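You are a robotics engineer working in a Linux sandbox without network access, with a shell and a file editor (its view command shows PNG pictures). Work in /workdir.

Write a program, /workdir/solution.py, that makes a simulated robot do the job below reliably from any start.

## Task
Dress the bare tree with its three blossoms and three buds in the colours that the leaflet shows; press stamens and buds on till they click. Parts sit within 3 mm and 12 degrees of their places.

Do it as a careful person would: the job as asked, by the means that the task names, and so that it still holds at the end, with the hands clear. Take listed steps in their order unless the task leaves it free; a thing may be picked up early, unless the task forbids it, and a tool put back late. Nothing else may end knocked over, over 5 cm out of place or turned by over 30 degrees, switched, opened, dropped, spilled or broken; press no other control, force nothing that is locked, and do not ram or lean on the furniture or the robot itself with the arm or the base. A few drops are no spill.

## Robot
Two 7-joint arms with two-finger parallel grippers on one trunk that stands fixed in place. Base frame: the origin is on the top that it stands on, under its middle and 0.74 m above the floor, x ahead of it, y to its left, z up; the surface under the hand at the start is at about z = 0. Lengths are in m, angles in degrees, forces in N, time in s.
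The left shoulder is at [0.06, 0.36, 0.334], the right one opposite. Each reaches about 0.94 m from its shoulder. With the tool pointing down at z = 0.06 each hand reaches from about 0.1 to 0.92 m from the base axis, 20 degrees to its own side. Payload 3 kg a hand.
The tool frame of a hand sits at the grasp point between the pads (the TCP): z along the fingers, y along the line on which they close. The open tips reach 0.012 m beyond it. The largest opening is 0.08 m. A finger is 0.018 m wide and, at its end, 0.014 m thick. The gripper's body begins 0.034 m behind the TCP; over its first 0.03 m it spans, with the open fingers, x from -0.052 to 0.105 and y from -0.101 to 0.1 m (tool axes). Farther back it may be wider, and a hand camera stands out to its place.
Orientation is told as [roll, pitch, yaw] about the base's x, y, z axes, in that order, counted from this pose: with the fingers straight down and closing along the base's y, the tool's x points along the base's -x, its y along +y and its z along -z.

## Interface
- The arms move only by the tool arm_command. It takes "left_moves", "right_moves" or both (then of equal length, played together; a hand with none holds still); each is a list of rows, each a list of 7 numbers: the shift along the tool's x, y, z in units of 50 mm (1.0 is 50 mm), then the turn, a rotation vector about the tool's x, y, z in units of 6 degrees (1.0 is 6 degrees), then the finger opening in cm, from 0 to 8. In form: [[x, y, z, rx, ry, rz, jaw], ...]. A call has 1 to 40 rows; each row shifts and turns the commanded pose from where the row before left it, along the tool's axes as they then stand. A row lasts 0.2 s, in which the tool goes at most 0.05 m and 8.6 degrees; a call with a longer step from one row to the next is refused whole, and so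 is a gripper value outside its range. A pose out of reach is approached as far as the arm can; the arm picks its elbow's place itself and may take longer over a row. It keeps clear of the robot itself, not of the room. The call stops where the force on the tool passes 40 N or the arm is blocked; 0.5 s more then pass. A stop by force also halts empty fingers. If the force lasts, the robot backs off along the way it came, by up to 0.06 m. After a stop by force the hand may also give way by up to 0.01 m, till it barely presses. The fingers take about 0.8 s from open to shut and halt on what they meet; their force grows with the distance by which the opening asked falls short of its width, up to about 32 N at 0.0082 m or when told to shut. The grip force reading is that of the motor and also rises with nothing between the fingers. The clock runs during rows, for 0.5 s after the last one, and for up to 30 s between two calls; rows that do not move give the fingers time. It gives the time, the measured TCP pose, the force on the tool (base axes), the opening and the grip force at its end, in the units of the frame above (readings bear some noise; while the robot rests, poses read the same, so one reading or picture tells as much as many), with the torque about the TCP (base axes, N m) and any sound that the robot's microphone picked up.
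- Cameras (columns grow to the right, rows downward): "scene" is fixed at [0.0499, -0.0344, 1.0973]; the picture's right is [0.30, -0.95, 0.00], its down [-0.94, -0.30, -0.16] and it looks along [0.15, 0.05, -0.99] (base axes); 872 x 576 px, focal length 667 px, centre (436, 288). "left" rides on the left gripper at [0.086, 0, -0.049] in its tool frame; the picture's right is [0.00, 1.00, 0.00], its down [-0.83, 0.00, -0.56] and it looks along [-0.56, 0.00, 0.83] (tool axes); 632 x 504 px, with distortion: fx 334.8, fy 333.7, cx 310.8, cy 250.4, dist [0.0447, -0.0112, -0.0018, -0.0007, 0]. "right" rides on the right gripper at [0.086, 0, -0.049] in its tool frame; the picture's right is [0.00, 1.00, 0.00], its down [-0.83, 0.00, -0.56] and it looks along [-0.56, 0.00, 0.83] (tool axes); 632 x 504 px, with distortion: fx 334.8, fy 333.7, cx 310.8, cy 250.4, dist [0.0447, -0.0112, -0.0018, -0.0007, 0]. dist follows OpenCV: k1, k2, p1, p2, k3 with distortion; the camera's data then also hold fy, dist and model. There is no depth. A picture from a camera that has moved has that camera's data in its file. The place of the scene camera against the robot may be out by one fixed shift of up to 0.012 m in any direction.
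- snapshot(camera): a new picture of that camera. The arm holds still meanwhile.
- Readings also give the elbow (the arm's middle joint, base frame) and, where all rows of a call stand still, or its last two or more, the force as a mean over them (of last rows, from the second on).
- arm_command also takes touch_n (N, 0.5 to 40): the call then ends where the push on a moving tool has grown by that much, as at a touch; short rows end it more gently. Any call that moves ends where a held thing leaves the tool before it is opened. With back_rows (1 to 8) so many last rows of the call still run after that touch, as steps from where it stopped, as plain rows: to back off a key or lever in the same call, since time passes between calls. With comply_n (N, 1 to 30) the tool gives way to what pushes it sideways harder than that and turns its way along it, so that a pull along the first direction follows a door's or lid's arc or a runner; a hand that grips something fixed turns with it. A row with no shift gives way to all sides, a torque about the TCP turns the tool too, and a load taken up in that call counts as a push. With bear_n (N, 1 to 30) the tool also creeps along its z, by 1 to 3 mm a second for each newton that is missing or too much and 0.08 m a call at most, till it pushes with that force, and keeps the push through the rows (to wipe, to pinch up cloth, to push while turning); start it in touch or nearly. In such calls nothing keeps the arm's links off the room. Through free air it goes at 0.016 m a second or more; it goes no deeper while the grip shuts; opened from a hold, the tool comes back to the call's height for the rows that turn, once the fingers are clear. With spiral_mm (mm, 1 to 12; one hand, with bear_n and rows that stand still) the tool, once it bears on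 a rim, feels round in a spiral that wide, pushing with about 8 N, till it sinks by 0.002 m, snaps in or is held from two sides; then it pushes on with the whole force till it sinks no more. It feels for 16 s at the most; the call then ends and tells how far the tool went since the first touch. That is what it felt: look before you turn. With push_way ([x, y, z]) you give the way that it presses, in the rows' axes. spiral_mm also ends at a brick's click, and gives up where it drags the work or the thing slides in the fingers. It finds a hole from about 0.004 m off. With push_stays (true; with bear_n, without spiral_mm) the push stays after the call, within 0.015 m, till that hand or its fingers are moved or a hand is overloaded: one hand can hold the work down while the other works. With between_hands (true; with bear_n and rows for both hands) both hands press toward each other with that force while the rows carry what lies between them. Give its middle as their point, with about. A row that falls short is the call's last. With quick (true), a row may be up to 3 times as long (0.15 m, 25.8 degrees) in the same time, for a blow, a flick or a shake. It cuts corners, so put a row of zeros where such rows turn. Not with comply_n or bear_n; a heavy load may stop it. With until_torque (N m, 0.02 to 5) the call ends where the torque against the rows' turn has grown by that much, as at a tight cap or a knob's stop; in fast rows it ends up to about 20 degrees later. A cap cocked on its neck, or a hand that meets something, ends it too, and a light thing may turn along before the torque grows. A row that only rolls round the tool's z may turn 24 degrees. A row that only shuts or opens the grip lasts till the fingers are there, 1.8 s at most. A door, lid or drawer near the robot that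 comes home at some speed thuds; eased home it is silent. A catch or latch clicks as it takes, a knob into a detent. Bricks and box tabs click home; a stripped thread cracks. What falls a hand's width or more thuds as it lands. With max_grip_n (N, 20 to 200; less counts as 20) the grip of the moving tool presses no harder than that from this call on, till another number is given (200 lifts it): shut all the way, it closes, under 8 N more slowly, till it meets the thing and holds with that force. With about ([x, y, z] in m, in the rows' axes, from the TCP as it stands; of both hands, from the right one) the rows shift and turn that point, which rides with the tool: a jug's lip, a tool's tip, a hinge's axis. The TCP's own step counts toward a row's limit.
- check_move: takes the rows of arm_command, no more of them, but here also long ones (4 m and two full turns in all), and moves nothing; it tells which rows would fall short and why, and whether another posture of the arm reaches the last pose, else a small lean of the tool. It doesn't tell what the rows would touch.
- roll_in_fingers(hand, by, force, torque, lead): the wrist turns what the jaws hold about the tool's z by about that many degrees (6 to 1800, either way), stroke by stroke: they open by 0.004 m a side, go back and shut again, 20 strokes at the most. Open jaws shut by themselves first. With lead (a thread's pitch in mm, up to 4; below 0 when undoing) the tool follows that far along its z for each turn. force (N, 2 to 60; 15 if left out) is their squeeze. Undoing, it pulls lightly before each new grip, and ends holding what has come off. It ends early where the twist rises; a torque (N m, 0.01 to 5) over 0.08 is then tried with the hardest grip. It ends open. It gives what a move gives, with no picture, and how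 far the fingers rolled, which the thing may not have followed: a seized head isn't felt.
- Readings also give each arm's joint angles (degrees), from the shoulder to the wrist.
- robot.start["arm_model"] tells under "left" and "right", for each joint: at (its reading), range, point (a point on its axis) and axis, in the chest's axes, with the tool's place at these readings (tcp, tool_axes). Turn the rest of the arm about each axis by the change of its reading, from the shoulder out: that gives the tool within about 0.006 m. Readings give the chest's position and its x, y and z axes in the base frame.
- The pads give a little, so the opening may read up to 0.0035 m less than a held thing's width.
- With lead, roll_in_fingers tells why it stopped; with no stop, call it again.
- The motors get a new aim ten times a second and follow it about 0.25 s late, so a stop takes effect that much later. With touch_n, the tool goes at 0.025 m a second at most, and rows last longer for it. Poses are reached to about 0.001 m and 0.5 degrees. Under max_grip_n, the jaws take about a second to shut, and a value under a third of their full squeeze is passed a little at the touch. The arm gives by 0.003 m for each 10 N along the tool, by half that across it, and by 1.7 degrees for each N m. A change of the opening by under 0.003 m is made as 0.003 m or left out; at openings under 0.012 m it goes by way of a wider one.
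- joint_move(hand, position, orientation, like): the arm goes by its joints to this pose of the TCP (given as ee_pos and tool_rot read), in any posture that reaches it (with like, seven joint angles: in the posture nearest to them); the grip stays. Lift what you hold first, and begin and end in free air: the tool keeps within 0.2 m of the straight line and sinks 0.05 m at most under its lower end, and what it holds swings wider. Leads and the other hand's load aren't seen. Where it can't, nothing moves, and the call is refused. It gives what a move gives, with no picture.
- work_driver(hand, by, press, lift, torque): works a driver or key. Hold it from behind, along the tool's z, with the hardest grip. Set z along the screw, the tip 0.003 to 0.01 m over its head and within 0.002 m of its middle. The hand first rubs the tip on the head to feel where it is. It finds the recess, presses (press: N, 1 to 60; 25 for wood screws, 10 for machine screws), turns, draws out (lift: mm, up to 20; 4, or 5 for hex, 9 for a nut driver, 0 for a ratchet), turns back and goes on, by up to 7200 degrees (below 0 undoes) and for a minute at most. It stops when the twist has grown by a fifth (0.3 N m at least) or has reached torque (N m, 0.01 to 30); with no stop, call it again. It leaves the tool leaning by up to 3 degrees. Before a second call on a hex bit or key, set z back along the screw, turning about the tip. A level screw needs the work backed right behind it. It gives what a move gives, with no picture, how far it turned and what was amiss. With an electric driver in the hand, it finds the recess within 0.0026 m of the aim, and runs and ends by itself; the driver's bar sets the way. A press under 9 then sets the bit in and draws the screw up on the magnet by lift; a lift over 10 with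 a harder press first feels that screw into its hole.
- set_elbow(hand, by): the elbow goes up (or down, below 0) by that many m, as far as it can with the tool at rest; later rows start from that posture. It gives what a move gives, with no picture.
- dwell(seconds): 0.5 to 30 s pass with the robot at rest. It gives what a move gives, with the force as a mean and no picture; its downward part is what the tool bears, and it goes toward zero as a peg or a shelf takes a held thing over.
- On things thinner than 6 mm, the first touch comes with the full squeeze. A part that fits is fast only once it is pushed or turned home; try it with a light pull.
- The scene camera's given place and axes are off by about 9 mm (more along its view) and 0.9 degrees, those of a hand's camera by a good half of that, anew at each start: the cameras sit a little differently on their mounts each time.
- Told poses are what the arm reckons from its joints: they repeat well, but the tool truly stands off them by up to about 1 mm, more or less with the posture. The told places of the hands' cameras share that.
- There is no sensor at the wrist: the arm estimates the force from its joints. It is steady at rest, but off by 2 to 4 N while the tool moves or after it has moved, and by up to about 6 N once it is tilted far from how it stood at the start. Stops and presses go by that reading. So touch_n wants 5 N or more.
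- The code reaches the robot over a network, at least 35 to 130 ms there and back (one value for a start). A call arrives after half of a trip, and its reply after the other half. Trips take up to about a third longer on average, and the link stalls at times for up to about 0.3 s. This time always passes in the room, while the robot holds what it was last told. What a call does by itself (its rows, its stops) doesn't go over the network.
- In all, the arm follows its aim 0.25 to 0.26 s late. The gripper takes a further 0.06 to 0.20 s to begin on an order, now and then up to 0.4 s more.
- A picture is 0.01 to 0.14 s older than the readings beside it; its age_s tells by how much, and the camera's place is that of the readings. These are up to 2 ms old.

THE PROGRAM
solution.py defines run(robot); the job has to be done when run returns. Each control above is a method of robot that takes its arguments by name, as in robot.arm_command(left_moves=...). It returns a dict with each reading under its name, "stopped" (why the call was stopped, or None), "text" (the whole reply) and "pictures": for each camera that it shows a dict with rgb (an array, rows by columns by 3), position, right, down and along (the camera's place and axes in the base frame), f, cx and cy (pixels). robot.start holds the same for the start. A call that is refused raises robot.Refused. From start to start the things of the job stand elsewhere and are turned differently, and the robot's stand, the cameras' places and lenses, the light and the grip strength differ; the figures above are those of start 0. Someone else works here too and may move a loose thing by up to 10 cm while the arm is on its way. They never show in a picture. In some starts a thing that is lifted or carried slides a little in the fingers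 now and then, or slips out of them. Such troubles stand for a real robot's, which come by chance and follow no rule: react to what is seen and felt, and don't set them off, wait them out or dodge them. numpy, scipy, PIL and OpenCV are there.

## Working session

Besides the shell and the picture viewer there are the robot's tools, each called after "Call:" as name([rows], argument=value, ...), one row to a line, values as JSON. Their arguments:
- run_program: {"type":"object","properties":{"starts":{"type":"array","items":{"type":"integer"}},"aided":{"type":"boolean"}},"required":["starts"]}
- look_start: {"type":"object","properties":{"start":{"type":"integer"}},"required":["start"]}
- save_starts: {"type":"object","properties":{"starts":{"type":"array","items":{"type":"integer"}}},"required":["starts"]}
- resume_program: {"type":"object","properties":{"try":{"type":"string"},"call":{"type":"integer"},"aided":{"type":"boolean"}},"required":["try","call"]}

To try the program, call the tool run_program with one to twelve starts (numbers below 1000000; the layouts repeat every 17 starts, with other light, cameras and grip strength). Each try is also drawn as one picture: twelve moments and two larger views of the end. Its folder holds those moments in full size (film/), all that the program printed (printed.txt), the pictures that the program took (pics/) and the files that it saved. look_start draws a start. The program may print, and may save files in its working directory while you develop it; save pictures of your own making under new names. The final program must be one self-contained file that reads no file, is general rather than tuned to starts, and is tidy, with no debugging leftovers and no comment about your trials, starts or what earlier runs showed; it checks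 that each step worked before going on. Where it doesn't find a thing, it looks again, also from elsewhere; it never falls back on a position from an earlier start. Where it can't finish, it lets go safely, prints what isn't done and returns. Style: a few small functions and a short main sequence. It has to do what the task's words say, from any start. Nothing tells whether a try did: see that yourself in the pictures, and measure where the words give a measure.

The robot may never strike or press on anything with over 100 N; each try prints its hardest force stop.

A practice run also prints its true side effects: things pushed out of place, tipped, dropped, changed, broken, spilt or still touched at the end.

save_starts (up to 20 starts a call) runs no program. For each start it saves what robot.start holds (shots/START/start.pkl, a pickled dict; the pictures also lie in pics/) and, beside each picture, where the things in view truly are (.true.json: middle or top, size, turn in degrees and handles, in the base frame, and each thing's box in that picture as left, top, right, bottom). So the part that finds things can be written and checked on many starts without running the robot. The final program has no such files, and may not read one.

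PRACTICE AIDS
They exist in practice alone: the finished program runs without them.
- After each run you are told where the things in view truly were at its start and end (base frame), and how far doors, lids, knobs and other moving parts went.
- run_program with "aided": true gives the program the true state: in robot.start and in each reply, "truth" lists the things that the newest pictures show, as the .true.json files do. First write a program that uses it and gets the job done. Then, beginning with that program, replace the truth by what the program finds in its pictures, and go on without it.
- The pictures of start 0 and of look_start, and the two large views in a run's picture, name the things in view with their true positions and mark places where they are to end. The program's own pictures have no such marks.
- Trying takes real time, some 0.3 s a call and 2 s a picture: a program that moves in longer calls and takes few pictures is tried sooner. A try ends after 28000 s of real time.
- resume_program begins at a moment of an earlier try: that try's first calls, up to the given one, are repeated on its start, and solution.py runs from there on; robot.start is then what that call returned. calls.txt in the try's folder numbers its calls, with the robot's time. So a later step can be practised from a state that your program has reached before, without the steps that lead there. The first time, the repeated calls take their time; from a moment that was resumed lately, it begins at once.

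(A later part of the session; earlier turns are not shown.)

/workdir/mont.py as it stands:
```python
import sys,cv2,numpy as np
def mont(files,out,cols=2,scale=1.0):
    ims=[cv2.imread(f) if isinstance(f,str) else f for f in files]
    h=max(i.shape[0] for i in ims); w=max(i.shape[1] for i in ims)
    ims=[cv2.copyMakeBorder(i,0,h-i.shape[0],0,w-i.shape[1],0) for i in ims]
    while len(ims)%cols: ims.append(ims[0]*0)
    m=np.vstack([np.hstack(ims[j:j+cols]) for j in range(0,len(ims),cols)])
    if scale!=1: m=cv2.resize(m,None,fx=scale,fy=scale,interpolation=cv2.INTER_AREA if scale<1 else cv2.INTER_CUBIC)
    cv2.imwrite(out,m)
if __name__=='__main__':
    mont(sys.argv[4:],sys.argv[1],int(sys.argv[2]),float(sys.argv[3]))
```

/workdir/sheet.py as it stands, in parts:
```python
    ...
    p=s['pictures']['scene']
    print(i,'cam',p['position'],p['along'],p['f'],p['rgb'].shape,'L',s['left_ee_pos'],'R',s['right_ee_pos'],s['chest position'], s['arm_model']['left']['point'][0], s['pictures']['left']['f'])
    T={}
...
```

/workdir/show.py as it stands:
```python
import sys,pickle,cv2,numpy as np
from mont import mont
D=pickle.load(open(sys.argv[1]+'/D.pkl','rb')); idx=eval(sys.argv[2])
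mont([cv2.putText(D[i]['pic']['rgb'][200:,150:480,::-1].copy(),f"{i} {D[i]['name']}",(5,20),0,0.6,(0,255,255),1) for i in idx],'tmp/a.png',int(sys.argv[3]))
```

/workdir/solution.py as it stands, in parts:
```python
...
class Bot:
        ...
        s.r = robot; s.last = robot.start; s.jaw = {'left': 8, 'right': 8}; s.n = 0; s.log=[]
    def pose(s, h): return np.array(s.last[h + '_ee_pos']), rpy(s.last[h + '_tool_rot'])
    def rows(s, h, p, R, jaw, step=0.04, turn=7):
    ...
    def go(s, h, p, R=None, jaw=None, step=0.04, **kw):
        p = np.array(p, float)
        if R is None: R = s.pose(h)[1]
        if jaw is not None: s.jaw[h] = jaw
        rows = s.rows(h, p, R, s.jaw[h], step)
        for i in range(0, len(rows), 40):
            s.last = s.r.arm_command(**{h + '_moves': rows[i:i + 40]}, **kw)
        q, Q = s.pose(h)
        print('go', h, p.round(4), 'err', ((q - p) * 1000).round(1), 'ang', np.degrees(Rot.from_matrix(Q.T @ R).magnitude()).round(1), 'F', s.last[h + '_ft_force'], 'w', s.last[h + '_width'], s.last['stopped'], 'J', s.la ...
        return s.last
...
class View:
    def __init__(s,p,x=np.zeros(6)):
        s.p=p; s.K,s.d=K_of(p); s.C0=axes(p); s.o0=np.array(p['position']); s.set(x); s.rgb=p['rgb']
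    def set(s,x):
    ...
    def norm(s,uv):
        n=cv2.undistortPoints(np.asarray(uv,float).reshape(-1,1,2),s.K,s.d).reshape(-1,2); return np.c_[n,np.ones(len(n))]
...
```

```bash
cd /workdir; grep 'WALK\|TRUTH\|GRIP\|PUSH\|OFF\|stopped' runs/007_start0/printed.txt | cut -c1-220 | sed 's/ J \[.*//'; python3 show.py runs/007_start0 "[10,11,12,13,15,17,18,19,21,23,26,27,28,29,31,33,34,35,37,38]" 5
```

```text
WALK [0.4288, 0.1328, 0.2901] [0.0, 0.0, 0.0]
WALK [0.4287, 0.133, 0.2999] [0.0, 0.0, -0.1]
WALK [0.4288, 0.1331, 0.2903] [0.0, 0.0, -0.1]
WALK [0.4287, 0.1329, 0.3002] [0.0, 0.0, -0.1]
WALK [0.4286, 0.1329, 0.2896] [0.0, 0.0, -0.1]
WALK [0.4288, 0.1328, 0.3] [0.0, 0.0, -0.1]
WALK [0.4287, 0.1331, 0.2902] [0.0, 0.0, -0.1]
WALK [0.4286, 0.133, 0.3005] [0.0, 0.0, -0.1]
GRIP 0 0.0549 31.6 [0.4296, 0.1327, 0.0297] [-1.5, -1.2, 2.4] None
TRUTH shut [('large ', [0.429, 0.133, 0.018], 166.0, 0)]
TRUTH carry [('large ', [0.428, 0.333, 0.059], 166.0, 0)]
TRUTH carry [('large ', [0.428, 0.133, 0.059], 166.0, 0)]
TRUTH carry [('large ', [0.428, 0.335, 0.059], 166.0, 0)]
TRUTH carry [('large ', [0.429, 0.133, 0.058], 174.0, 0)]
TRUTH carry [('large ', [0.428, 0.333, 0.058], 174.0, 0)]
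TRUTH carry [('large ', [0.428, 0.134, 0.058], 174.0, 0)]
GRIP 7.2 0.0717 0.1 [0.4299, 0.1338, 0.0315] [-0.3, 1.1, 0.3] None
TRUTH open [('stamen', [0.451, -0.305, 0.016], -102.0, 90), ('flower', [0.495, -0.285, 0.019], -97.0, 90)]
GRIP 0 0.0129 32.3 [0.4508, -0.3056, 0.0232] [-0.3, 0.7, -1.2] None
TRUTH shut [('stamen', [0.45, -0.306, 0.016], -102.0, 90), ('flower', [0.495, -0.285, 0.019], -97.0, 90)]
GRIP 3.5 0.035 0.1 [0.5202, -0.581, 0.015] [-2.1, -1.0, 2.1] None
TRUTH laid [('stamen', [0.521, -0.579, 0.007], 66.0, 90)]
TRUTH tilt [('stamen', [0.521, -0.579, 0.007], 66.0, 90)]
GRIP 0 0.0129 32.0 [0.5238, -0.5816, 0.0169] [-0.5, 0.2, -0.1] None
TRUTH tiltshut [('stamen', [0.52, -0.581, 0.007], 65.0, 90)]
TRUTH turned [('stamen', [0.532, -0.586, 0.062], 138.0, 12)]
go right [ 0.52 -0.58  0.01] err [-0.8  0.1  2.7] ang 0.1 F [-1.1, 0.3, 1.5] w 0.0129 stopped in row 10 (right hand): the force on the tool changed by as much as was asked; the commanded pose now lies on the row's line, 
TRUTH stood [('stamen', [0.531, -0.586, 0.012], 138.0, 12)]
GRIP 3.5 0.035 0.0 [0.5229, -0.5817, 0.0171] [-1.2, 0.2, 1.3] None
TRUTH stoodrel [('stamen', [0.527, -0.584, 0.011], 137.0, 0)]
TRUTH standing [('stamen', [0.527, -0.584, 0.011], 137.0, 0)]
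TRUTH around [('stamen', [0.527, -0.584, 0.011], 137.0, 0)]
GRIP 0 0.0126 32.1 [0.527, -0.5836, 0.021] [-1.0, -1.6, 2.0] None
TRUTH held [('stamen', [0.527, -0.584, 0.011], 137.0, 0)]
OFF [  0.   0. -21.]
TRUTH above [('stamen', [0.291, -0.214, 0.149], 135.0, 0)]
PUSH 0.003 [-0.2  0.9 -2.4] [-1.0, -0.3, 1.3] None ['truth', 'pictures'] None
PUSH 0.006 [-0.1  0.4 -6.4] [-1.6, -3.1, 1.2] None ['truth', 'pictures'] None
PUSH 0.009 [-0.2  0.4 -7.4] [-2.9, -3.6, 4.0] None ['truth', 'pictures'] None
PUSH 0.012 [-0.4  0.5 -8.3] [-5.6, -6.4, 12.0] None ['heard', 'truth', 'pictures'] None
PUSH 0.015 [-0.1  0.6 -8.3] [-8.0, -7.7, 21.7] None ['truth', 'pictures'] None
PUSH 0.018 [-0.1  0.7 -9.2] [-6.6, -8.9, 30.3] None ['truth', 'pictures'] None
TRUTH pushed [('stamen', [0.291, -0.214, 0.136], 135.0, 1)]
GRIP 3.5 0.0347 0.1 [0.2899, -0.2134, 0.1453] [0.4, -1.0, 1.3] None
TRUTH rel [('stamen', [0.29, -0.214, 0.136], 136.0, 0)]
TRUTH done []
TRUTH open [('flower', [0.496, -0.285, 0.019], -97.0, 90)]
GRIP 0 0.0196 32.2 [0.4948, -0.2848, 0.0238] [-1.8, -2.5, 1.1] None
TRUTH shut [('flower', [0.496, -0.285, 0.019], -97.0, 90)]
GRIP 4 0.0395 0.1 [0.5213, -0.5785, 0.0499] [-0.8, -3.2, 0.7] None
TRUTH laid [('flower', [0.478, -0.558, 0.011], 64.0, 90)]
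TRUTH tilt [('flower', [0.478, -0.558, 0.011], 64.0, 90)]
GRIP 0 0.0 25.1 [0.5213, -0.5808, 0.0165] [-0.9, 0.2, -1.0] None
TRUTH tiltshut [('flower', [0.478, -0.558, 0.011], 64.0, 90)]
TRUTH turned []
TRUTH stood [('flower', [0.478, -0.558, 0.011], 64.0, 90)]
GRIP 4 0.04 0.0 [0.5222, -0.581, 0.0155] [-2.3, -0.3, 3.0] None
TRUTH stoodrel [('flower', [0.478, -0.558, 0.011], 64.0, 90)]
TRUTH standing []
TRUTH around [('flower', [0.478, -0.558, 0.011], 64.0, 90)]
GRIP 0 0.0202 32.2 [0.4776, -0.5581, 0.0188] [-1.6, -1.4, 0.3] None
TRUTH held [('flower', [0.479, -0.558, 0.01], 84.0, 89)]
OFF [  1.4   0.  -18.8]
TRUTH above [('flower', [0.362, -0.237, 0.159], 83.0, 90)]
PUSH 0.003 [ 1.4  0.5 -0.8] [-1.8, -1.4, 7.1] None ['truth', 'pictures'] None
PUSH 0.006 [ 1.7  0.7 -1. ] [-2.7, -1.2, 16.1] None ['truth', 'pictures'] None
PUSH 0.009 [ 3.2  0.7 -1.8] [0.8, 1.6, 20.3] None ['truth', 'pictures'] None
PUSH 0.012 [ 3.9  0.6 -2.7] [3.0, 1.9, 23.9] None ['truth', 'pictures'] None
PUSH 0.015 [ 5.5  0.7 -5.1] [9.2, -0.9, 25.6] None ['truth', 'pictures'] None
PUSH 0.018 [ 6.1  0.6 -6.8] [11.7, -1.0, 28.3] None ['truth', 'pictures'] None
TRUTH pushed [('flower', [0.367, -0.237, 0.153], 155.0, 57)]
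GRIP 4 0.0398 0.1 [0.3649, -0.2372, 0.1563] [-3.0, 0.3, 1.2] None
TRUTH rel []
TRUTH done []Traceback (most recent call last):
  File "/workdir/show.py", line 4, in <module>
    mont([cv2.putText(D[i]['pic']['rgb'][200:,150:480,::-1].copy(),f"{i} {D[i]['name']}",(5,20),0,0.6,(0,255,255),1) for i in idx],'tmp/a.png',int(sys.argv[3]))
                      ~^^^
IndexError: list index out of range
```

View /workdir/tmp/a.png

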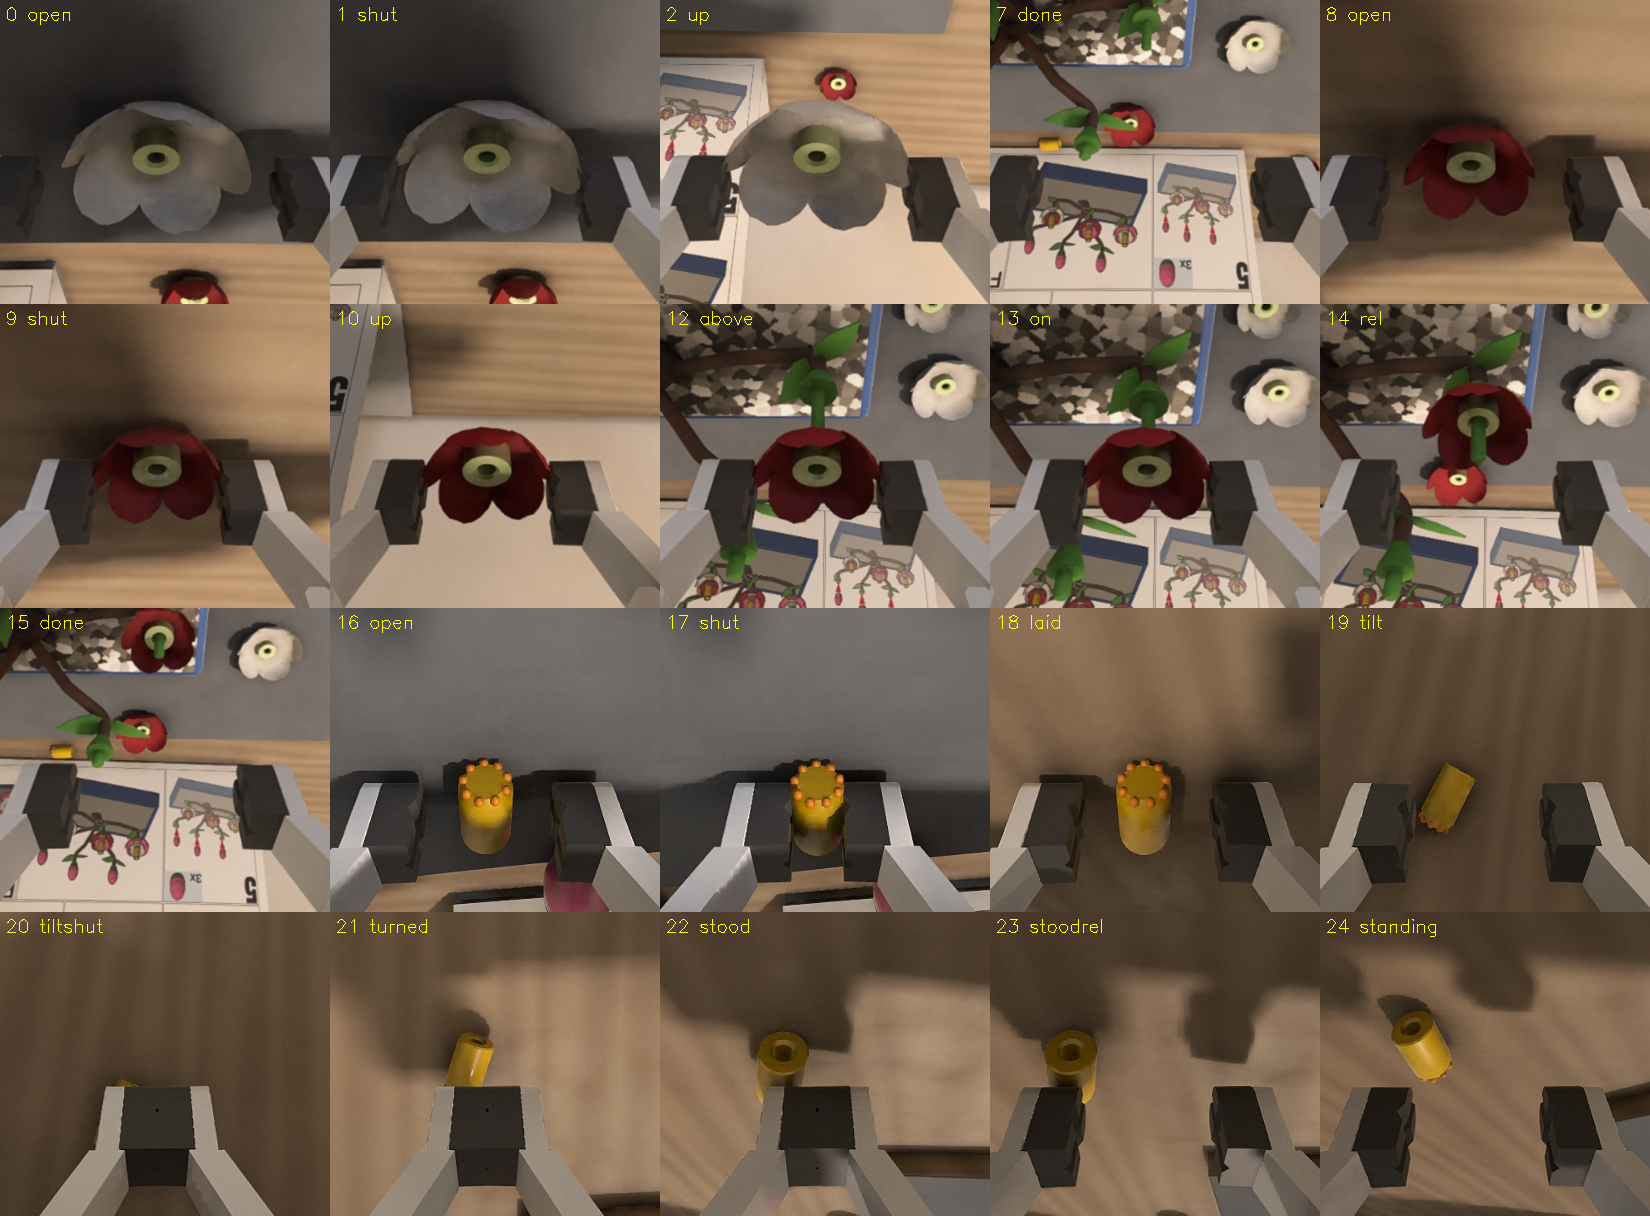

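```bash
cd /workdir; mkdir -p src; cat > src/a_base.py <<'E'
"""Dress the blossom tree as its leaflet shows.

The hand cameras survey the table, read the leaflet and are calibrated on the pot's gravel.
Each part is then stood upright on a free spot if need be, gripped from above, measured in
the fingers and put on its peg; stamens and buds are pressed till they click.
Lengths are in metres and angles in degrees.
"""
import itertools
from dataclasses import dataclass, field

import cv2
import numpy as np
from scipy.optimize import least_squares
from scipy.spatial.transform import Rotation

UP = np.array([0.0, 0.0, 1.0])
TOOL_DOWN = np.diag([-1.0, 1.0, -1.0])
CAMERA_AT = np.array([0.086, 0.0, -0.049])
CAMERA_LOOKS = np.array([-0.5625, 0.0, 0.8268])
TIP = 0.012


class Trouble(Exception):
    """A step did not work out; the caller looks again and tries anew."""


# ---------------------------------------------------------------- geometry

def unit(v):
    v = np.asarray(v, float)
    return v / np.linalg.norm(v, axis=-1, keepdims=True)


def length(v):
    return np.linalg.norm(v, axis=-1)


def angle(a, b):
    return np.degrees(np.arccos(np.clip(np.sum(unit(a) * unit(b), -1), -1, 1)))


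def heading(v):
    return np.degrees(np.arctan2(v[..., 1], v[..., 0]))


def wrap(degrees, period=360):
    return (degrees + period / 2) % period - period / 2


def turn(axis, degrees):
    return Rotation.from_rotvec(np.multiply.outer(np.radians(degrees), axis)).as_matrix()


def attitude(yaw, pitch=0.0, roll=0.0):
    """Tool axes; a positive pitch raises the camera's side of the hand."""
    angles = np.stack(np.broadcast_arrays(roll, pitch, yaw), -1)
    return Rotation.from_euler('xyz', angles, degrees=True).as_matrix() @ TOOL_DOWN


def frame_along(axis):
    """Axes whose z lies along the given one, by the shortest turn from upright."""
    hinge = np.cross(UP, axis) + [1e-9, 0, 0]
    return turn(unit(hinge), angle(UP, axis))


def grid(*values):
    return np.array(list(itertools.product(*values)), float)


@dataclass
class Pose:
    """A place and its axes (as columns), or a stack of them."""
    p: np.ndarray
    R: np.ndarray

    def __getitem__(self, index):
        return Pose(self.p[index], self.R[index])

    def outer(self, points):
        return np.asarray(points) @ np.swapaxes(self.R, -1, -2) + self.p[..., None, :]

    def at(self, point):
        return self.p + self.R @ np.asarray(point, float)

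    def inner(self, points):
        return (points - self.p) @ self.R

    def shifted(self, by):
        return Pose(self.p + by, self.R)

    def backed(self, distance):
        return self.shifted(-distance * self.R[..., 2])


def stack(poses):
    return Pose(np.array([a.p for a in poses]), np.array([a.R for a in poses]))


def aimed_at(target, distance, R):
    """The tool pose with these axes whose camera sees the target from that far."""
    return Pose(target - np.asarray(distance)[..., None] * (R @ CAMERA_LOOKS) - R @ CAMERA_AT, R)


class Picture:
    """One picture with its camera; `mount` corrects the told place and axes of that camera."""

    def __init__(self, data, mount=np.zeros(6)):
        self.rgb = np.ascontiguousarray(data['rgb'])
        self.focus = np.array([data['f'], data.get('fy', data['f'])])
        self.middle = np.array([data['cx'], data['cy']])
        self.dist = np.array(data.get('dist', np.zeros(5)), float)
        axes = np.column_stack([data['right'], data['down'], data['along']])
        self.told = Pose(np.array(data['position']), Rotation.from_matrix(axes).as_matrix())
        self.remount(mount)

    def remount(self, mount):
        self.camera = Pose(self.told.at(mount[:3]), self.told.R @ Rotation.from_rotvec(mount[3:6]).as_matrix())

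    def project(self, points):
        q = self.camera.inner(np.asarray(points))
        x, y = np.moveaxis(np.clip(q[..., :2] / np.maximum(q[..., 2:], 1e-3), -1.6, 1.6), -1, 0)
        r, (k1, k2, p1, p2, k3) = x * x + y * y, self.dist
        gain = 1 + r * (k1 + r * (k2 + r * k3))
        bent = [x * gain + 2 * p1 * x * y + p2 * (r + 2 * x * x), y * gain + p1 * (r + 2 * y * y) + 2 * p2 * x * y]
        return np.stack(bent, -1) * self.focus + self.middle

    def bearings(self, pixels):
        """Rays through the pixels, in the camera's axes."""
        flat = (np.asarray(pixels, float).reshape(-1, 1, 2) - self.middle) / self.focus
        flat = cv2.undistortPoints(flat, np.eye(3), self.dist)[:, 0]
        return np.c_[flat, np.ones(len(flat))]

    def meet(self, bearings, height):
        rays = bearings @ self.camera.R.T
        return self.camera.p + rays * ((height - self.camera.p[2]) / np.minimum(rays[:, 2:], -1e-3))

    def on_level(self, pixels, height):
        return self.meet(self.bearings(pixels), height)

    def shows(self, pixels, margin=2):
        return np.all((pixels > margin) & (pixels < np.array(self.rgb.shape[1::-1]) - 1 - margin), -1)

    def sample(self, points):
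        """The colours at a two-dimensional array of places."""
        return lookup(self.rgb, self.project(points))


def lookup(image, pixels):
    return cv2.remap(image, pixels.astype(np.float32), None, cv2.INTER_LINEAR, borderMode=cv2.BORDER_REPLICATE)


# ---------------------------------------------------------------- arms

class Chain:
    """The joints of one arm, from the robot's own model; all methods take stacks."""

    def __init__(self, start, name):
        model = start['arm_model'][name]
        chest = Pose(np.array(start['chest position']), np.array(start['chest axes']).T)
        self.rest = np.array(model['at'])
        self.low, self.high = np.array(model['range']).T
        self.points = chest.outer(model['point'])
        self.axes = unit(model['axis']) @ chest.R.T
        self.tool = Pose(chest.at(model['tcp']), chest.R @ np.array(model['tool_axes']).T)
        self.shoulder = self.points[0]
        self.sense = np.sign(self.axes[0, 2])

    def forward(self, joints):
        """Joint places, joint axes and tool poses."""
        R, shift, points, axes = np.tile(np.eye(3), (len(joints), 1, 1)), np.zeros((len(joints), 3)), [], []
        for point, axis, change in zip(self.points, self.axes, (joints - self.rest).T):
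            points.append(R @ point + shift)
            axes.append(R @ axis)
            R = R @ turn(axis, change)
            shift = points[-1] - R @ point
        return np.stack(points, 1), np.stack(axes, 1), Pose(R @ self.tool.p + shift, R @ self.tool.R)

    def guess(self, poses):
        bearing = heading(poses.backed(0.2).p - self.shoulder)
        twist = self.sense * (bearing - heading(poses.R[..., 1]) + 90)
        middle = (self.low[6] + self.high[6]) / 2
        joints = np.tile([0.0, 5, 0, 135, 0, 45, 0], (len(bearing), 1))
        joints[:, 0], joints[:, 6] = self.sense * bearing, middle + wrap(twist - middle)
        return joints

    def solve(self, poses, seed=None):
        """Joint angles with the elbow up and away from the limits, and whether they reach."""
        joints = self.guess(poses) if seed is None else np.array(np.broadcast_to(seed, (len(poses.p), 7)))
        tidy = np.array([0, 0, 1.0, 0, 0.4, 0, 0]) * 1e-4
        for step in range(40):
            points, axes, tool = self.forward(joints)
            twist = Rotation.from_matrix(poses.R @ tool.R.transpose(0, 2, 1)).as_rotvec()
            miss = np.c_[poses.p - tool.p, 0.3 * twist]
            slope = np.concatenate([np.cross(axes, tool.p[:, None] - points), 0.3 * axes], 2)
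            over = joints - np.clip(joints, self.low + 12, self.high - 12)
            limit, ease = 2e-3 * (over != 0), 1.0 if step < 30 else 0.01
            stiff = ease * (tidy + limit) + 1e-3
            pull = (slope @ miss[..., None])[..., 0] - ease * np.radians(tidy * joints + limit * over)
            normal = slope @ slope.transpose(0, 2, 1) + stiff[:, None] * np.eye(7)
            change = np.degrees(np.linalg.solve(normal, pull[..., None])[..., 0])
            change /= np.maximum(1, abs(change).max(1, keepdims=True) / 20)
            joints = np.clip(joints + change, self.low + 3, self.high - 3)
        return joints, length(miss) < 0.001


class Arm:
    """Commands for one hand. `state` is the newest reply, which both arms share."""

    def __init__(self, robot, name, state):
        self.robot, self.name, self.state = robot, name, state
        self.chain = Chain(robot.start, name)
        self.side = np.sign(self.chain.shoulder[1])
        self.aim, self.jaw, self.mount = self.pose, self.width, np.zeros(6)
        self.load = None

    def read(self, key):
        return np.array(self.state[f'{self.name}_{key}'], float)

    @property
    def pose(self):
        return Pose(self.read('ee_pos'), attitude(*self.read('tool_rot')[::-1]))

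    @property
    def joints(self):
        return self.read('joint angles')

    @property
    def width(self):
        return float(self.read('width'))

    def arrived(self, goal):
        now = self.pose
        return length(now.p - goal.p) < 0.004 and max(angle(now.R.T, goal.R.T)) < 3

    def note(self, reply, goal):
        self.state.update(reply, heard=reply.get('heard'))
        self.aim = goal if not reply['stopped'] and self.arrived(goal) else self.pose

    def command(self, rows, goal, **options):
        moves = [[*map(float, row), float(np.clip(self.jaw * 100, 0, 8))] for row in rows]
        self.note(self.robot.arm_command(**{f'{self.name}_moves': moves}, **options), goal)

    def glide(self, goal, step=0.012, **options):
        """Move along a straight line; tells whether the tool got there."""
        start = self.aim
        twist = Rotation.from_matrix(start.R.T @ goal.R).as_rotvec(degrees=True)
        count = int(np.clip(np.ceil(max(length(goal.p - start.p) / step, length(twist) / 4)), 1, 40))
        rows = []
        for i in range(count):
            R = start.R @ Rotation.from_rotvec(twist * i / count, degrees=True).as_matrix()
            rows.append([*(R.T @ (goal.p - start.p) / count / 0.05), *(twist / count / 6)])
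        self.command(rows, goal, **options)
        return not self.state['stopped'] and self.arrived(goal)

    def swing(self, goal, joints):
        """Move by the joints; tells whether the tool got there."""
        angles = Rotation.from_matrix(goal.R @ TOOL_DOWN).as_euler('xyz', degrees=True)
        try:
            reply = self.robot.joint_move(hand=self.name, position=goal.p.tolist(),
                                          orientation=angles.tolist(), like=joints.tolist())
        except self.robot.Refused:
            return False
        self.note(reply, goal)
        return not reply['stopped'] and self.arrived(goal)

    def set_jaw(self, width):
        self.jaw = width
        self.command([np.zeros(6)], self.aim)

    def look(self):
        return Picture(self.robot.snapshot(camera=self.name)['pictures'][self.name], self.mount)


E
cat > src/dev.py <<'E'


import pickle, time
np.set_printoptions(suppress=True, precision=4, linewidth=200)
class Spy:
    def __init__(s, robot):
        s.r = robot; s.start = robot.start; s.Refused = robot.Refused; s.D = []; s.n = 0; s.last = robot.start; s.tag=''; s.truth=robot.start.get('truth')
    def __getattr__(s, name):
        f = getattr(s.r, name)
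        def call(**kw):
            try: o = f(**kw)
            except s.Refused as e:
                s.n += 1; print(f'   [{s.n}] REFUSED', name, str(e)[:200], {k: np.round(v, 3).tolist() if k != 'hand' else v for k, v in kw.items() if 'moves' not in k}); raise
            s.n += 1
            if name == 'snapshot':
                h = kw['camera']; s.truth = o.get('truth')
                s.D.append(dict(n=s.n, h=h, pic=o['pictures'][h], truth=o.get('truth'), tag=s.tag, state={k: v for k, v in s.last.items() if k not in ('pictures', 'text', 'truth', 'arm_model')}))
            elif 't' in o:
                s.last = o
                h = kw.get('hand') or ('left' if 'left_moves' in kw else 'right')
                extra = ''
                if name == 'joint_move':
                    extra = f"err {np.linalg.norm(np.array(o[h+'_ee_pos'])-kw['position'])*1000:.1f} dq {np.abs(np.array(o[h+'_joint angles'])-kw['like']).max():.1f} J {np.round(o[h+'_joint angles']).astype(int).tolist()}"
                print(f"   [{s.n}] t={o['t']} {name[:5]} {h} {o[h+'_ee_pos']} {o[h+'_tool_rot']} F{o[h+'_ft_force']} w={o[h+'_width']} {extra} {(o['stopped'] or '')[:90]} {'HEARD '+str(o['heard']) if 'heard' in o else ''}")
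            return o
        return call
    def save(s): pickle.dump(s.D, open('D.pkl', 'wb'))
E
cat > exp3.py <<'E'
def run(robot):
    robot=Spy(robot); state=dict(robot.start)
    arms=[Arm(robot,n,state) for n in('left','right')]
    def go(a,pose):
        q,ok=a.chain.solve(stack([pose])); print(ok, a.swing(pose,q[0]) if ok[0] else None)
    for a in arms:
        a.glide(a.aim.shifted(UP*(0.40-a.aim.p[2])),0.04)
    park=lambda a:Pose(np.array([0.42,0.40*a.side,0.42]),attitude(0))
    for a in arms[::-1] if arms[1].pose.p[1]<-0.2 else arms: go(a,park(a))
    for a in arms:
        s=a.side; robot.tag='survey'
        for tgt,d,yaw,pitch in (((0.40,0.34*s,0),0.40,0,34),((0.22,0.46*s,0),0.40,25*s,50),((0.36,0.10*s,0),0.40,0,34),((0.13,0.17*s,0),0.42,-25*s,58)):
            go(a,aimed_at(np.array(tgt),d,attitude(yaw,pitch))); a.look()
        go(a,park(a))
    T=[t for d in robot.D for t in d['truth']]
    leaf=np.array([t for t in T if 'leaflet' in t['name']][0]['centre'])
    pot=np.array([leaf[0]-0.305,0,0]); tr=[t for t in T if 'tree' in t['name'] and 'leaf' not in t['name']]
    pot=np.array(tr[0]['centre'])*[1,1,0] if tr else None
    for a in arms:
        if pot is None: break
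        az=heading(pot-a.chain.shoulder); robot.tag='cal'
        go(a,Pose(pot+[0,0,0.33],attitude(az/2)))
        for d,yaw,pitch in (((0,0,0.215),az/2-65,0),((0,0,0.215),az/2,0),((0,0,0.215),az/2+65,0),((0.04,-0.07,0.215),0,25),((0.04,0.07,0.215),0,25),((-0.02,0,0.215),az/2,-18)):
            go(a,Pose(pot+d,attitude(yaw,pitch))); a.look()
        go(a,Pose(pot+[0,0,0.33],attitude(az/2)))
        if a.name=='right':
            robot.tag='leaf'; go(a,aimed_at(leaf*[1,1,0]+[-0.05,-0.13,0.06],0.24,attitude(0,0))); a.look()
            go(a,Pose(pot+[0.1,-0.1,0.35],attitude(0)))
        go(a,park(a))
    robot.save()
E
cat src/a_base.py src/dev.py exp3.py > solution.py
cat > t.py <<'E'
import pickle,time
exec(open('src/a_base.py').read())
np.set_printoptions(suppress=True,precision=0,linewidth=200)
s=pickle.load(open('shots/0/start.pkl','rb'))
for n,sd in(('left',1),('right',-1)):
    c=Chain(s,n)
    P=stack([Pose(np.array(p)*[1,sd,1],attitude(y*sd,pt)) for p,y,pt in (([0.42,0.4,0.42],0,0),([0.52,0.58,0.015],-155,0),([0.52,0.58,0.015],25,50),([0.52,0.58,0.015],25,-28),([0.166,0.462,0.012],45,35),([0.28,0.31,0.02],0,0),([0.28,0.31,0.02],90,0),([0.4,0.25,0.025],80,-28),([0.4,0.25,0.025],-100,-28),([0.4,0.25,0.025],80,50),([0.3,-0.1,0.15],0,0))])
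    t=time.time(); q,ok=c.solve(P); print(np.c_[q,ok],time.time()-t)
E
python3 t.py
```

```text
[[  -6.  -36.    0.  140.   -0.   76.   -6.    1.]
 [ -26.   30.   -0.  133.   -0.   17. -181.    1.]
 [ -25.   53.   -0.   87.   -0.   90.   -0.    1.]
 [ -26.   36.    1.  144.   -0.  -28.   -1.    1.]
 [ -44.   13.   -0.  171.    1.   29.   -0.    0.]
 [  13.   10.    0.  171.    0.  -12.   13.    0.]
 [  13.   10.    0.  171.    0.  -12.  103.    0.]
 [  92.   36.  -52.  155.   14.   17.  108.    1.]
 [   3.   18.   11.  152.   73.   26. -157.    1.]
 [  -9.   24.    9.  148.   71.   48.   12.    1.]
 [  62.   12.    0.  134.   -0.   35.   62.    1.]] 0.013859033584594727
[[  -6.  -36.   -0.  140.    0.   76.   -6.    1.]
 [ -26.   30.   -0.  133.   -0.   17. -181.    1.]
 [ -25.   53.   -0.   87.   -0.   90.   -0.    1.]
 [ -26.   36.    1.  144.   -0.  -28.   -1.    1.]
 [ -44.   13.   -0.  171.    1.   29.   -0.    0.]
 [  13.   10.    0.  171.    0.  -12.   13.    0.]
 [  13.   10.    0.  171.    0.  -12.  103.    0.]
 [  92.   36.  -52.  155.   14.   17.  108.    1.]
 [   3.   18.   11.  153.   73.   26. -158.    1.]
 [  -9.   24.    9.  148.   71.   48.   12.    1.]
 [  62.   12.   -0.  134.    0.   35.   62.    1.]] 0.012426137924194336
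```

```bash
cd /workdir; python3 - <<'E'
s=open('src/dev.py').read()
s=s.replace("class Spy:","import builtins\n_log=[]\ndef print(*a, **k):\n    if not _log: _log.append(open('log.txt','w'))\n    builtins.print(*a, file=_log[0], flush=True)\nclass Spy:")
open('src/dev.py','w').write(s)
E
cat src/a_base.py src/dev.py exp3.py > solution.py
```

```text
(no output)
```

Call:
run_program(starts=[17,23], aided=true)

```text
start 17: the program ran to its end; ended at 72 s after 54 calls; force stops 0; side effects: none; picture: runs/008_start17/film.png
truly, at the start (base frame, m): large petal ring middle [0.392, 0.259, 0.014], turned 5.0 degrees; small petal ring middle [0.302, 0.036, 0.017], turned 83.0 degrees; large petal ring middle [0.478, -0.055, 0.018], turned 115.0 degrees; small petal ring middle [0.14, 0.071, 0.008], turned 23.0 degrees; large petal ring middle [0.429, 0.133, 0.018], turned 166.0 degrees; small petal ring middle [0.562, 0.155, 0.008], turned 114.0 degrees; stamen middle [0.123, -0.262, 0.007], turned 11.0 degrees; flower bud middle [0.529, -0.405, 0.011], turned -162.0 degrees; stamen middle [0.451, -0.305, 0.016], turned -102.0 degrees; flower bud middle [0.495, -0.285, 0.019], turned -97.0 degrees; stamen middle [0.525, -0.151, 0.007], turned 2.0 degrees; flower bud middle [0.28, -0.31, 0.019], turned 138.0 degrees; blossom tree leaflet middle [0.63, -0.13, 0.133], turned -90.0 degrees; grey project board middle [0.35, -0.13, 0.005], turned -90.0 degrees; bare tree middle [0.322, -0.13, 0.087], turned -90.0 degrees
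truly, at the end (base frame, m): large petal ring middle [0.392, 0.259, 0.014], turned 5.0 degrees; small petal ring middle [0.302, 0.036, 0.017], turned 83.0 degrees; large petal ring middle [0.478, -0.055, 0.018], turned 115.0 degrees; small petal ring middle [0.14, 0.071, 0.008], turned 23.0 degrees; large petal ring middle [0.429, 0.133, 0.018], turned 166.0 degrees; small petal ring middle [0.562, 0.155, 0.008], turned 114.0 degrees; stamen middle [0.123, -0.262, 0.007], turned 11.0 degrees; flower bud middle [0.529, -0.405, 0.011], turned -162.0 degrees; stamen middle [0.451, -0.305, 0.016], turned -102.0 degrees; flower bud middle [0.495, -0.285, 0.019], turned -97.0 degrees; stamen middle [0.525, -0.151, 0.007], turned 2.0 degrees; flower bud middle [0.28, -0.31, 0.019], turned 138.0 degrees

start 23: the program ran to its end; ended at 75 s after 55 calls; force stops 0; side effects: none; picture: runs/008_start23/film.png
truly, at the start (base frame, m): large petal ring middle [0.319, 0.513, 0.009], turned 125.0 degrees; small petal ring middle [0.493, 0.315, 0.017], turned -71.0 degrees; small petal ring middle [0.423, 0.462, 0.01], turned 30.0 degrees; large petal ring middle [0.166, 0.462, 0.009], turned 21.0 degrees; small petal ring middle [0.367, 0.364, 0.017], turned 137.0 degrees; stamen middle [0.494, -0.026, 0.016], turned -105.0 degrees; flower bud middle [0.379, -0.16, 0.019], turned 97.0 degrees; stamen middle [0.288, -0.305, 0.016], turned -138.0 degrees; flower bud middle [0.525, -0.224, 0.011], turned -164.0 degrees; stamen middle [0.446, -0.055, 0.016], turned -119.0 degrees; flower bud middle [0.21, -0.299, 0.019], turned 133.0 degrees; blossom tree leaflet middle [0.63, 0.07, 0.133], turned -90.0 degrees; bare tree middle [0.322, 0.07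, 0.087], turned -90.0 degrees; grey project board middle [0.35, 0.07, 0.005], turned -90.0 degrees
truly, at the end (base frame, m): large petal ring middle [0.319, 0.513, 0.009], turned 125.0 degrees; small petal ring middle [0.493, 0.315, 0.017], turned -71.0 degrees; small petal ring middle [0.423, 0.462, 0.01], turned 30.0 degrees; large petal ring middle [0.166, 0.462, 0.009], turned 21.0 degrees; small petal ring middle [0.367, 0.364, 0.017], turned 137.0 degrees; stamen middle [0.494, -0.026, 0.016], turned -105.0 degrees; flower bud middle [0.379, -0.16, 0.019], turned 97.0 degrees; stamen middle [0.288, -0.305, 0.016], turned -138.0 degrees; flower bud middle [0.525, -0.224, 0.011], turned -164.0 degrees; stamen middle [0.446, -0.055, 0.016], turned -119.0 degrees; flower bud middle [0.21, -0.299, 0.019], turned 133.0 degrees
```

```bash
cd /workdir; ls runs; grep -v '^True True' runs/*start17/log.txt | cut -c1-170 | head -24; grep -c . runs/*start23/log.txt; grep 'False\|REF' runs/*start{17,23}/log.txt
```

```text
002_start1
003_start0
004_start0
005_start0
006_start0
007_start0
008_start17
008_start23
   [1] t=1.4 arm_c left [0.5554, 0.0679, 0.4004] [0.0, 0.1, 0.1] F[-1.4, 0.4, 1.9] w=0.08   
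   [2] t=2.4 arm_c right [0.4515, -0.3764, 0.3999] [0.0, -0.1, 0.1] F[1.2, 1.4, -1.7] w=0.08   
   [3] t=3.4 joint right [0.4195, -0.4005, 0.4195] [0.1, -0.1, 0.1] F[1.1, 1.1, -1.6] w=0.08 err 0.9 dq 0.5 J [-6, -36, 0, 140, 0, 76, -6]  
[ True] True
   [4] t=5.3 joint left [0.4196, 0.4003, 0.4199] [-0.1, 0.0, -0.1] F[1.0, 0.4, 1.6] w=0.08 err 0.5 dq 0.3 J [-6, -36, 0, 140, 0, 76, -6]  
[ True] True
   [5] t=7.0 joint left [0.4422, 0.3397, 0.3111] [0.3, 34.1, 0.3] F[-2.6, 2.1, 3.5] w=0.08 err 0.4 dq 1.1 J [1, -5, 1, 126, 1, 94, 2]  
[ True] True
   [7] t=9.5 joint left [0.3345, 0.5132, 0.2879] [-0.2, 50.1, 24.8] F[0.1, 0.5, 1.8] w=0.08 err 0.4 dq 1.1 J [-27, -4, -1, 131, -2, 103, -2]  
[ True] True
   [9] t=12.8 joint left [0.4028, 0.1004, 0.3115] [0.0, 33.9, 0.2] F[-0.1, 0.9, 1.8] w=0.08 err 0.7 dq 26.4 J [3, -1, 26, 121, 16, 90, 25]  
[ True] True
   [11] t=14.8 joint left [0.287, 0.0967, 0.2853] [0.4, 57.9, -24.6] F[0.2, 0.1, 2.6] w=0.08 err 0.2 dq 6.6 J [34, 5, 7, 123, 13, 108, 13]  
[ True] True
   [13] t=16.9 joint left [0.4194, 0.401, 0.4198] [-0.4, 0.0, 0.1] F[0.5, 0.4, -0.3] w=0.08 err 1.2 dq 0.4 J [-6, -36, 0, 140, 0, 76, -6]  
[ True] True
   [14] t=18.8 joint right [0.4424, -0.3399, 0.3111] [-0.2, 33.9, -0.2] F[0.5, 0.4, 0.4] w=0.08 err 0.2 dq 1.3 J [1, -5, 1, 126, 1, 93, 2]  
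[ True] True
   [16] t=20.6 joint right [0.3344, -0.5137, 0.2875] [0.2, 50.0, -24.8] F[1.3, 1.0, -0.9] w=0.08 err 0.3 dq 3.1 J [-25, -4, -3, 131, -2, 103, -2]  
[ True] True
   [18] t=23.3 joint right [0.4021, -0.0999, 0.3118] [0.0, 34.0, -0.2] F[0.5, 1.1, -0.8] w=0.08 err 0.6 dq 24.8 J [5, -1, 25, 121, 16, 90, 25]  
[ True] True
   [20] t=25.2 joint right [0.2873, -0.0966, 0.2858] [-0.4, 58.1, 24.6] F[0.5, 1.9, 0.5] w=0.08 err 0.4 dq 2.8 J [37, 5, 3, 123, 14, 108, 13]  
[ True] True
66
runs/008_start17/log.txt:[False] None
```

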